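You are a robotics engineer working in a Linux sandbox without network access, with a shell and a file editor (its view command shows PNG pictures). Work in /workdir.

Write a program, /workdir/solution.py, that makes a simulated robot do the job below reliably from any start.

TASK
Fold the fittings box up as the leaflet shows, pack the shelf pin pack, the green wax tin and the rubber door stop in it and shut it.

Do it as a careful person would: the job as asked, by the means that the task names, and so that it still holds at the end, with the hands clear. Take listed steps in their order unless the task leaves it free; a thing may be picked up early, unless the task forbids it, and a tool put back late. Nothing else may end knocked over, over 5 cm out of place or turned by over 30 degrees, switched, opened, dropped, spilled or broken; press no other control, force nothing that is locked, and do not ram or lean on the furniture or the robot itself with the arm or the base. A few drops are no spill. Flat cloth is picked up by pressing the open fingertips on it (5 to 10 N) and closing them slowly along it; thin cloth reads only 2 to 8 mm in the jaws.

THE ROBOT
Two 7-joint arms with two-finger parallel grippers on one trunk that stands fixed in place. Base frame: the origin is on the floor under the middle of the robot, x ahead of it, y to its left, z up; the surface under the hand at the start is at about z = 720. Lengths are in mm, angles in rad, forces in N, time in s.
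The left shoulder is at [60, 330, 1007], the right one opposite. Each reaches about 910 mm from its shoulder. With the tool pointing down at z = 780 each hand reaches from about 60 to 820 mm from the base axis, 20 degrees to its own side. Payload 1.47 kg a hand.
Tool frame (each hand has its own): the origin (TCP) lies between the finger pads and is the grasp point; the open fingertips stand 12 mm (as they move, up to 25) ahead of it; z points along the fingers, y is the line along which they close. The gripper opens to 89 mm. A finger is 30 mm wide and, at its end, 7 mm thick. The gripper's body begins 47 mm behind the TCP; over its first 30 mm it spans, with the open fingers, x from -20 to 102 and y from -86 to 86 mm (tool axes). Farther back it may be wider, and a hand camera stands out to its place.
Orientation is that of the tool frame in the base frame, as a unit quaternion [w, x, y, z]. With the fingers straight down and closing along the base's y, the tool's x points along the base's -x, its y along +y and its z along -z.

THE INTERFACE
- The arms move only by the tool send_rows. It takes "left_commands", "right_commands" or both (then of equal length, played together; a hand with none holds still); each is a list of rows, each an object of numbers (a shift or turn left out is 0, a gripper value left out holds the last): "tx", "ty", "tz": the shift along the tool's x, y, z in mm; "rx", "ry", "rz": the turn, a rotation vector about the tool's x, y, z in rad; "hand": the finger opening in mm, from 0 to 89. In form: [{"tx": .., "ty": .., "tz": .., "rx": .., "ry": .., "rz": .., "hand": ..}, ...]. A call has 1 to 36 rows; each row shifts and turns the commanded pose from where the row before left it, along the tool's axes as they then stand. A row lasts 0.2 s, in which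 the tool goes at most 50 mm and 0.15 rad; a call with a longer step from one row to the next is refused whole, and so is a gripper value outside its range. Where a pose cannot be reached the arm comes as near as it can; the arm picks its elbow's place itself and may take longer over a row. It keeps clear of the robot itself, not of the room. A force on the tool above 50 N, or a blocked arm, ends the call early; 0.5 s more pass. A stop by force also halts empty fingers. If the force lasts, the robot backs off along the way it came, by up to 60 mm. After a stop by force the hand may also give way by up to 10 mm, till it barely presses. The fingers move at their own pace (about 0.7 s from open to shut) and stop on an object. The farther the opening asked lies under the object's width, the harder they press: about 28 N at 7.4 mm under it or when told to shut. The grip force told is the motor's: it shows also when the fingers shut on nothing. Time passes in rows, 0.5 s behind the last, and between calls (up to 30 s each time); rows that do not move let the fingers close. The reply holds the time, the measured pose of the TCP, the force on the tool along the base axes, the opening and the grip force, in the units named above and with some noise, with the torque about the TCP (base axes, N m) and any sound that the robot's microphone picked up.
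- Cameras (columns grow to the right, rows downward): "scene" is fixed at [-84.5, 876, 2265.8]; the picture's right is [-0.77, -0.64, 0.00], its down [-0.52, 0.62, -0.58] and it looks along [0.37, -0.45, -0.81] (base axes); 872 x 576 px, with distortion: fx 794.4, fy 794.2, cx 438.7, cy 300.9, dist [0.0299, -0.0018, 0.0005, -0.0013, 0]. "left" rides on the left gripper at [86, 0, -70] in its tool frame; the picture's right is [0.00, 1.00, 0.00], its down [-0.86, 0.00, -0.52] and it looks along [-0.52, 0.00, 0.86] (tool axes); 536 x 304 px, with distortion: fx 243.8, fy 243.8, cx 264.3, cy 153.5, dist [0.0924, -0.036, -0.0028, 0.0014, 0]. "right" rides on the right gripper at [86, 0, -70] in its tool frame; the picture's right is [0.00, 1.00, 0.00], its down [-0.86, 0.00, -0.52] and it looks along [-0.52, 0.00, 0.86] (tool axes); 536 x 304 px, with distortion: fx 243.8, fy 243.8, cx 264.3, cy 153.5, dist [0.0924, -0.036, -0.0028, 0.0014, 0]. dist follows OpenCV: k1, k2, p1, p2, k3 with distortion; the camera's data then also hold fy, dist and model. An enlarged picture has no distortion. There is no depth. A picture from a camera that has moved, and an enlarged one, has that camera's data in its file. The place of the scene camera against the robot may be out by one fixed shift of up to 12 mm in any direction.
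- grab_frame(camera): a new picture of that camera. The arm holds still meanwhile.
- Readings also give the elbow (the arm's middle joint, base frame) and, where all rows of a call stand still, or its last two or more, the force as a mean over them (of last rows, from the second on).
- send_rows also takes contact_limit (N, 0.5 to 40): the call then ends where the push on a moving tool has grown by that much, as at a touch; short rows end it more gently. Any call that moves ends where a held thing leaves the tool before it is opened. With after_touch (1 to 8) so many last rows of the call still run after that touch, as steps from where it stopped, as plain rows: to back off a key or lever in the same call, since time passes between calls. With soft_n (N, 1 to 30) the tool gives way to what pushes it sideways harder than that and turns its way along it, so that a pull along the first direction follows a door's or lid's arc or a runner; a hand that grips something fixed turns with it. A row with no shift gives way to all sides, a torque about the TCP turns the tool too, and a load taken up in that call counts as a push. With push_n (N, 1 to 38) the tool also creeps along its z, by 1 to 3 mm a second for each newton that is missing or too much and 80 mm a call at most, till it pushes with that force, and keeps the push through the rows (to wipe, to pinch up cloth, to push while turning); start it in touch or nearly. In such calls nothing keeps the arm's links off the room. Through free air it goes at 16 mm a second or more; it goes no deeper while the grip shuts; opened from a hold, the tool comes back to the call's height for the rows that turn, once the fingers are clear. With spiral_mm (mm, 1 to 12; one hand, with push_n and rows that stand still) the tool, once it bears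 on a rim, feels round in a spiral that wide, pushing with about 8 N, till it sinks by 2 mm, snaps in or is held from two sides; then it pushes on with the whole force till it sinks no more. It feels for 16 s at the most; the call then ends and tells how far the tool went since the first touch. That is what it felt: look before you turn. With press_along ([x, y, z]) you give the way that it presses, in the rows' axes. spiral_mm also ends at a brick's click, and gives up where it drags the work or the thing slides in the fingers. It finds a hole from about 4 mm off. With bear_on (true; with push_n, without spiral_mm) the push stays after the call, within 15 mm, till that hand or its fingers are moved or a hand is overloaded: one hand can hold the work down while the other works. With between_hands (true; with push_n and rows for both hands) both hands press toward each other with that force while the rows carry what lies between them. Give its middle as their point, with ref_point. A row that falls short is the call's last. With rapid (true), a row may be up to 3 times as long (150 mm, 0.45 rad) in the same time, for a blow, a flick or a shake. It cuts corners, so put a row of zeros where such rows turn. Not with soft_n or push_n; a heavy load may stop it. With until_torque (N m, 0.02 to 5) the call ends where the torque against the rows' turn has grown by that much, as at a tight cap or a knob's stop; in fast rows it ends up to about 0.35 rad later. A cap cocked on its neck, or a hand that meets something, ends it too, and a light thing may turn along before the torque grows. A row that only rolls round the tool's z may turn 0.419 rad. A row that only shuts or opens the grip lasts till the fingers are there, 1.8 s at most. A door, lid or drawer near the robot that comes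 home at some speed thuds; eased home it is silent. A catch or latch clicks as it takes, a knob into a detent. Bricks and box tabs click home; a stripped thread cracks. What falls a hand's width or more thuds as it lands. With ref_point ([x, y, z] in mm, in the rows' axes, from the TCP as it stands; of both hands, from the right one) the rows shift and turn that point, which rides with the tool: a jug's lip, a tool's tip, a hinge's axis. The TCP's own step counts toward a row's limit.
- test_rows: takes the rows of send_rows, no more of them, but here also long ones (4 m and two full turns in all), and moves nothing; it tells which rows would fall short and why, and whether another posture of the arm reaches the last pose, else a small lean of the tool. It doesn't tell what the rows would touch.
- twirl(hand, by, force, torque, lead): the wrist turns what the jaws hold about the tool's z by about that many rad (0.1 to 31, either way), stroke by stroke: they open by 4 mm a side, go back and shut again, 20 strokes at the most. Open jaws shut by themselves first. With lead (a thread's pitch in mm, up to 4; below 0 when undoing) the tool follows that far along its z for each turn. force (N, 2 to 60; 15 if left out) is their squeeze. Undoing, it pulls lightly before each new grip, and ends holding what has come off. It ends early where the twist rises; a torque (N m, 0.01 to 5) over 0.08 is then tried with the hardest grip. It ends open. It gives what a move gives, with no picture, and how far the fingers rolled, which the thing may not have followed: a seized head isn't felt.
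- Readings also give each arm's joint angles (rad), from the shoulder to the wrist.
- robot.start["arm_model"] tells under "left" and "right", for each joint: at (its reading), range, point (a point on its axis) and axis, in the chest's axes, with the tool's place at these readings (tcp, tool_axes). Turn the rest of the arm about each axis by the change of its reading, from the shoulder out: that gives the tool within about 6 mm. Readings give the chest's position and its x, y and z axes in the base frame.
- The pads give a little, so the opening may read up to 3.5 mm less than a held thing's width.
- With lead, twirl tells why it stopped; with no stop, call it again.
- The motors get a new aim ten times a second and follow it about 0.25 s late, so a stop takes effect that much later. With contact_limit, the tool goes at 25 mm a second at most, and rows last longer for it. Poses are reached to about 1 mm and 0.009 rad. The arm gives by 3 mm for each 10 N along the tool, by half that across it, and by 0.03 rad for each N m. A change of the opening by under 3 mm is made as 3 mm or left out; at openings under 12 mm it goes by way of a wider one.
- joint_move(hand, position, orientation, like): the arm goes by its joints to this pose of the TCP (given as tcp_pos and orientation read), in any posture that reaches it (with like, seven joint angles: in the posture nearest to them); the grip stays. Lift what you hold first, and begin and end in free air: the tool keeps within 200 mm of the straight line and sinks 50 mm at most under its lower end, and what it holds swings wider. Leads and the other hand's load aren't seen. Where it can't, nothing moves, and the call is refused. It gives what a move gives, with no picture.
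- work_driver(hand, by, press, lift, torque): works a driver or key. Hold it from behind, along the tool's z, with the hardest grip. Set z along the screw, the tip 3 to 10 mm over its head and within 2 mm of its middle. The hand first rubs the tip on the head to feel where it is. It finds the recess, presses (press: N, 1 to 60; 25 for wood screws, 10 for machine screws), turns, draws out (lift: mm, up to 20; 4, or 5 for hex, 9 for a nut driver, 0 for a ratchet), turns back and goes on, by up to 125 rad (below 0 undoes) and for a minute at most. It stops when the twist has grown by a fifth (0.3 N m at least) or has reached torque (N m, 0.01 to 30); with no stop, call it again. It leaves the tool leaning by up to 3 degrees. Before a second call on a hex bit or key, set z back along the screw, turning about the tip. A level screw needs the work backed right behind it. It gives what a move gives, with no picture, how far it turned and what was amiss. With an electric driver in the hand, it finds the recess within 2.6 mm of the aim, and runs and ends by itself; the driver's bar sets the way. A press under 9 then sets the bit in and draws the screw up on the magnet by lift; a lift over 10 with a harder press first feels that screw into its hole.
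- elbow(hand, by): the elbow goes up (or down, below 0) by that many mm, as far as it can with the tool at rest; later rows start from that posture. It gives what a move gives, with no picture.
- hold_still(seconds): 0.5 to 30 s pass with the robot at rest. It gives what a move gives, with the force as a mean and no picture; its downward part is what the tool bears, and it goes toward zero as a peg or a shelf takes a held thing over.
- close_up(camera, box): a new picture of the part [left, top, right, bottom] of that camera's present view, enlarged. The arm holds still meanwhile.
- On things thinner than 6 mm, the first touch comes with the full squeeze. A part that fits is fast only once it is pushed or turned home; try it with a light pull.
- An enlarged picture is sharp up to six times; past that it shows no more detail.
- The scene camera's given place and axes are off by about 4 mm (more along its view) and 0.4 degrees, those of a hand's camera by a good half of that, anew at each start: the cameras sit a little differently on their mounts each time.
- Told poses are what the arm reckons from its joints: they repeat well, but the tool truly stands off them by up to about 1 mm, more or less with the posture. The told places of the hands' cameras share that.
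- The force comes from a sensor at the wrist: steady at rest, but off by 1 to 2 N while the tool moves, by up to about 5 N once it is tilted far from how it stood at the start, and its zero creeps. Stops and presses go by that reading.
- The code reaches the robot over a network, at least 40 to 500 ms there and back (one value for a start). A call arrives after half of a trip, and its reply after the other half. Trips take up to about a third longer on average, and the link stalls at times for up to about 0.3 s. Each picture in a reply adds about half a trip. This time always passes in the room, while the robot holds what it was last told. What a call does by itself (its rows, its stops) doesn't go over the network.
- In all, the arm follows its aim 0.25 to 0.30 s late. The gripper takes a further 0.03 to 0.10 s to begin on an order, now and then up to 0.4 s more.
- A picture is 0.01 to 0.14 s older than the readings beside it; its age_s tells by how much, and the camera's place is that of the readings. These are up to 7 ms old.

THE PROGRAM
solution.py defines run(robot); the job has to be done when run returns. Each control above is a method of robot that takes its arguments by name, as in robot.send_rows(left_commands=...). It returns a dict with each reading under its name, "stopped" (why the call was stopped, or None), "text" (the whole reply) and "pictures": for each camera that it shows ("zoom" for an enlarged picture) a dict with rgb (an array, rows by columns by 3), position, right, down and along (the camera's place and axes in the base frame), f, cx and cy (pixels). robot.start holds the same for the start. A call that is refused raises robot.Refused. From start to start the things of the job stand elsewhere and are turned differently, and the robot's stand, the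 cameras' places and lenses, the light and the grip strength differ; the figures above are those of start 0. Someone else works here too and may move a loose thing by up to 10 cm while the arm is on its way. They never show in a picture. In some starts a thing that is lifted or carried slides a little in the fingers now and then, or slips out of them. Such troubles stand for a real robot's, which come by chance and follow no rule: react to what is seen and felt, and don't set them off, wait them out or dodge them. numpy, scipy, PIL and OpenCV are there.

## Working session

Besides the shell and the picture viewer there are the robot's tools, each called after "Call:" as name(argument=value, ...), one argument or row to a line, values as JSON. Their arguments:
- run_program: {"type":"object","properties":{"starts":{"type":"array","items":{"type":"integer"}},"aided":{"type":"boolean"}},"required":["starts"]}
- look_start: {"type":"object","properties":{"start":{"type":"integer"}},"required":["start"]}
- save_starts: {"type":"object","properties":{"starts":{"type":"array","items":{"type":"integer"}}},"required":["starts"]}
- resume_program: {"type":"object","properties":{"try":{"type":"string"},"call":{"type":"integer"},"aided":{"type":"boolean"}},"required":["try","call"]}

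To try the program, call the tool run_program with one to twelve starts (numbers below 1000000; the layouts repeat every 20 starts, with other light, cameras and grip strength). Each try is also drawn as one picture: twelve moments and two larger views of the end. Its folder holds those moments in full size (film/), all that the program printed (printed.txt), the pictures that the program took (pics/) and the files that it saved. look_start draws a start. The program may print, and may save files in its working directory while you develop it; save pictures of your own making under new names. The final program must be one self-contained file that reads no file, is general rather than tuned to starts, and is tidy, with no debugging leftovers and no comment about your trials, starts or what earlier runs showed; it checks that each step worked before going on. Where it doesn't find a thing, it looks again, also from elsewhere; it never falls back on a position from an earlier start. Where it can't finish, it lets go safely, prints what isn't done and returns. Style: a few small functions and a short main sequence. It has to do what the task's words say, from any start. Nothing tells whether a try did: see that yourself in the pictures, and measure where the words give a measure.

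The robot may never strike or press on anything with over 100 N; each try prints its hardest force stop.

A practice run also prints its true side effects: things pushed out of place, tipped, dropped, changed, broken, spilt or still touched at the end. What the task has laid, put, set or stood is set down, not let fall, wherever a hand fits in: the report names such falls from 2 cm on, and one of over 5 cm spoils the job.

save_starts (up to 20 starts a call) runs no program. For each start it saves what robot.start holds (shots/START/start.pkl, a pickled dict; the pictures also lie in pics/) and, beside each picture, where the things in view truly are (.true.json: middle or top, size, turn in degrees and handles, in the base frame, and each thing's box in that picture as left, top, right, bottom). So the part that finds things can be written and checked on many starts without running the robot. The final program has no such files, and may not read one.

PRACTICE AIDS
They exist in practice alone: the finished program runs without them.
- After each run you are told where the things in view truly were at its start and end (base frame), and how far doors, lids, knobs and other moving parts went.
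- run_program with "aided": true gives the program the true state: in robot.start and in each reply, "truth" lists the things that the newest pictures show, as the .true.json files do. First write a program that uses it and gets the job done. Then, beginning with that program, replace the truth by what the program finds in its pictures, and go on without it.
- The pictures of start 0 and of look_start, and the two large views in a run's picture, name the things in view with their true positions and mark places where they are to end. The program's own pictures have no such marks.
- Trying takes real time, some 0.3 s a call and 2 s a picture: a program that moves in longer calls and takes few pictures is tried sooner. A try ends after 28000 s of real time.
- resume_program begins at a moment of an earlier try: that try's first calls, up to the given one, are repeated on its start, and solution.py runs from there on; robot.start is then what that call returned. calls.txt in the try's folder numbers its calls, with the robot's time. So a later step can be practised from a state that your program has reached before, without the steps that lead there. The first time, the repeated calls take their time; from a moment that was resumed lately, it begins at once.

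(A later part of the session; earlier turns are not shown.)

View /workdir/view/packed.png

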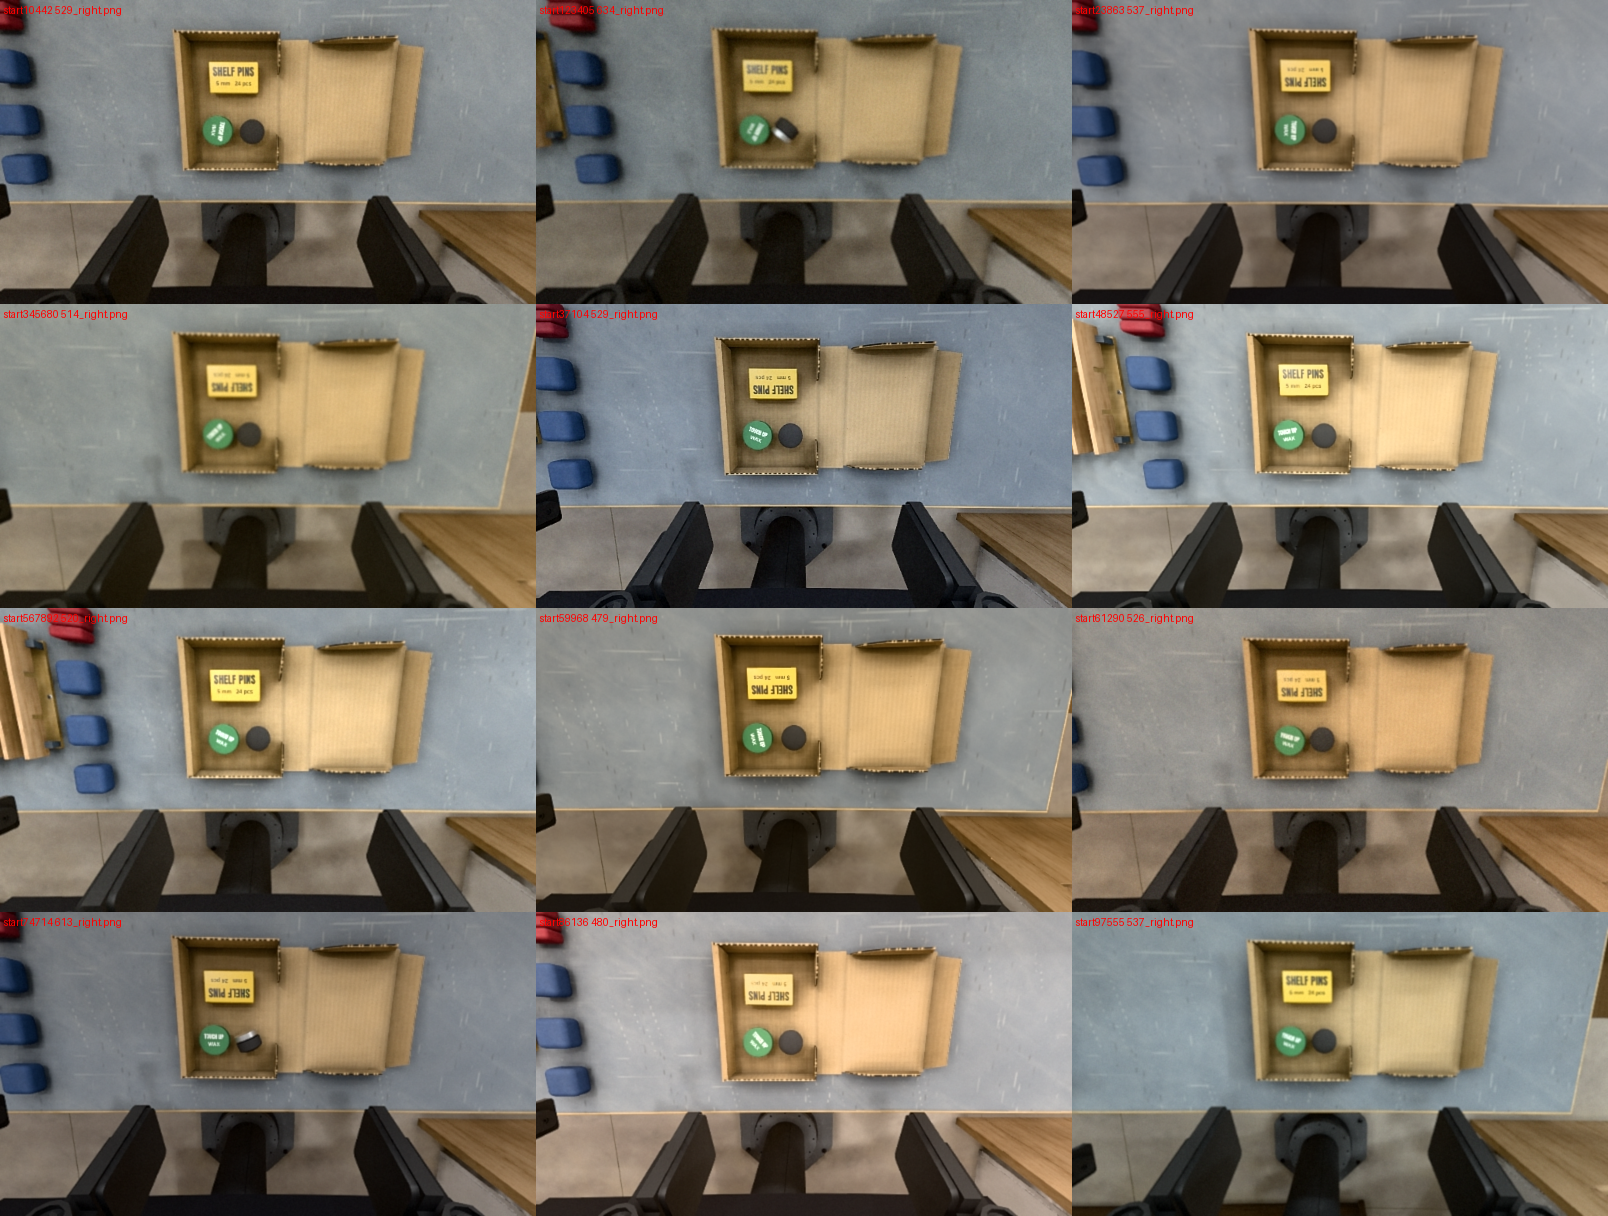

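View /workdir/view/shut.png

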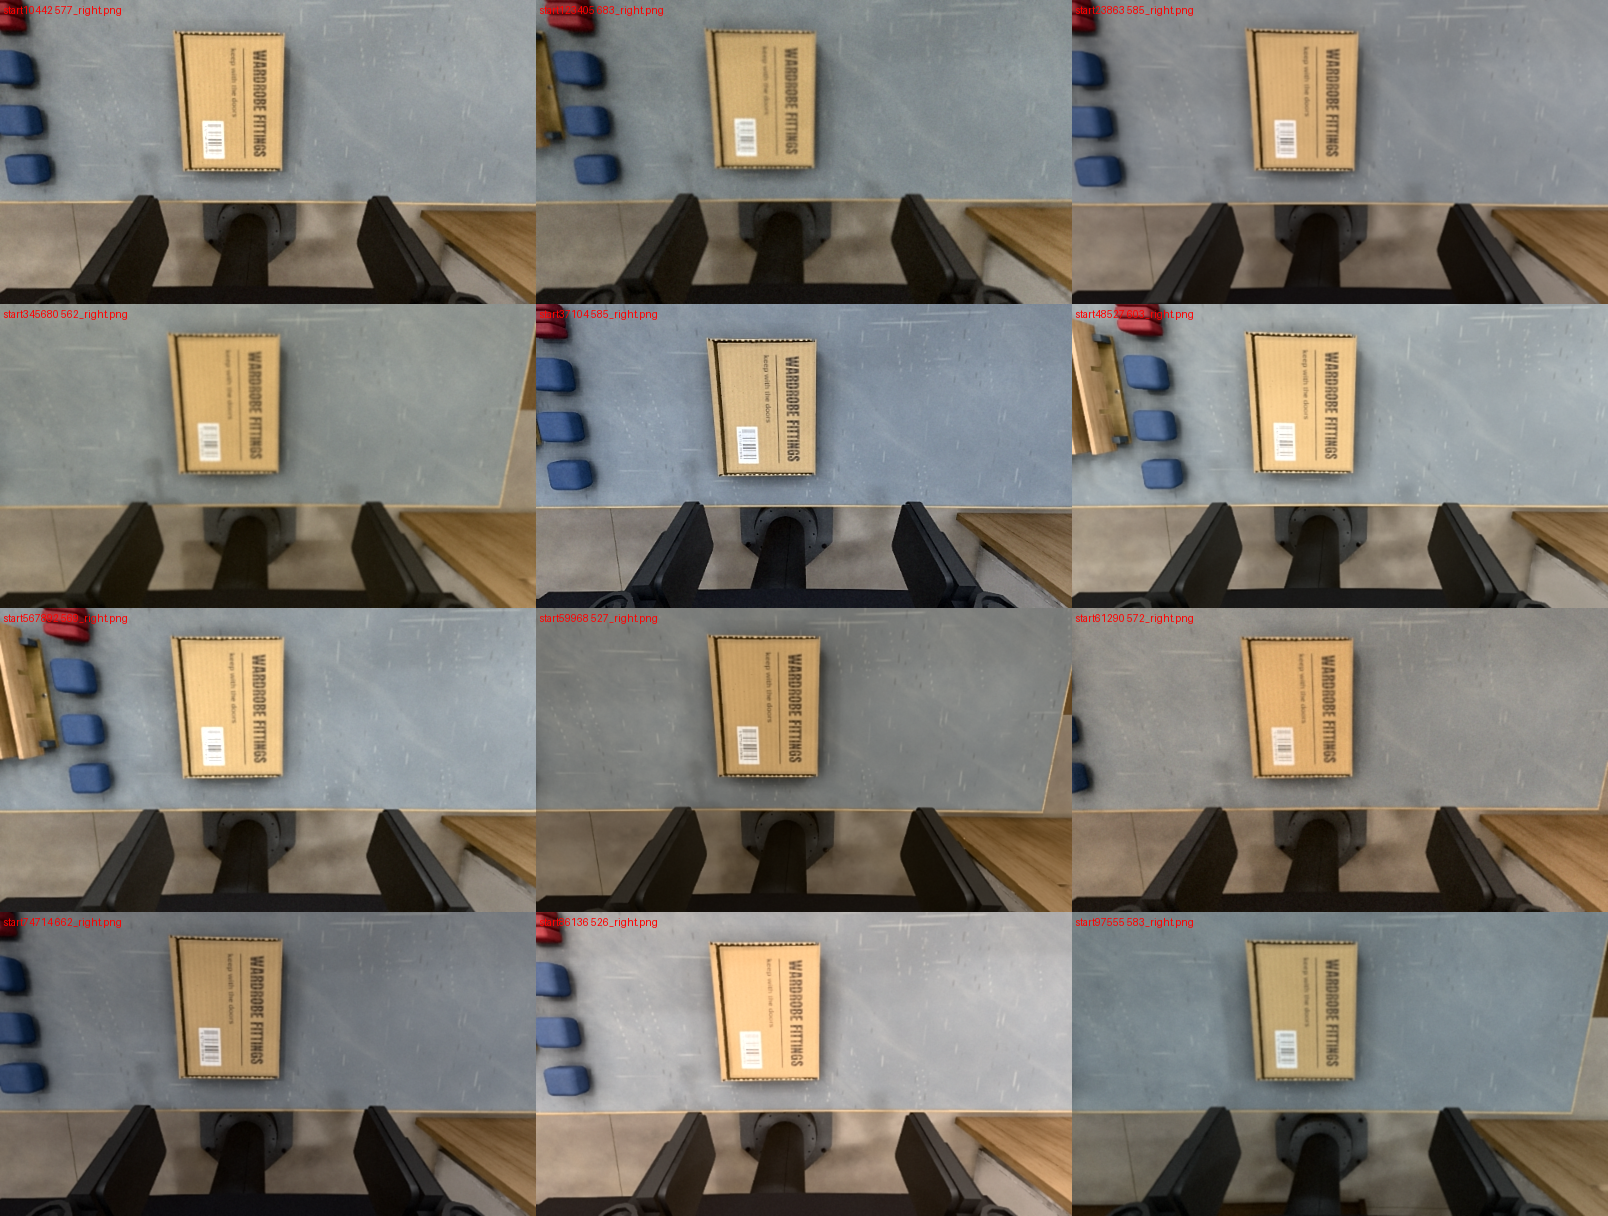

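```bash
cd /workdir; cmp solution.py runs/102_start700/solution.py && cmp solution.py runs/105_start567892/solution.py && echo "identical to both tested batches"; python3 -m py_compile solution.py && echo compiles; grep -nE "\bopen\(|truth|pickle|json|np\.load|imread|development|TODO" solution.py; echo "-- prints and comments"; grep -nE "print\(|#" solution.py | cut -c1-150; grep -c "def run" solution.py
```

```text
identical to both tested batches
compiles
-- prints and comments
20:JOINT_STIFFNESS = np.array([1500., 1500., 1000., 1000., 1000., 800., 800.])   # N m / rad
21:TOOL_GIVE = np.diag([0.15, 0.15, 0.3])                                        # mm / N
22:ELBOW_OUT = [-0.7, 0.85, 0.9, 1.8, -0.7, 0.9]                                 # rad
25:CARD = 3.0                                                                    # its thickness
52:# ---- The arms ----
72:    tip: np.ndarray      # the point midway between the fingertips
247:# ---- The hands' moves ----
646:# ---- Seeing ----
657:# The flat blank: each panel's parent and its outline, anticlockwise, beginning with the crease between the two.
703:GRID = np.stack(np.meshgrid(np.arange(300, 900, CELL), np.arange(-650, 520, CELL)), -1)    # a plan of the table
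797:# ---- The job's steps ----
806:    spot: tuple          # its place in the box
807:    core: float = 1.0    # the share of its outline that shows in its colour even if it has fallen on its side
821:TRAY_PLACE = Box(542, -172, 180)    # where both hands reach all round the tray
956:        self.box = TRAY_PLACE    # until the box has been seen, this only aims the first look
1008:            print(f'Trying to {what}: {trouble}')
1223:            print(f"Stopped: {trouble}. Not done: {', '.join(list(steps)[count:])}.")
1225:    print('The box is folded, packed and shut.')
1
```

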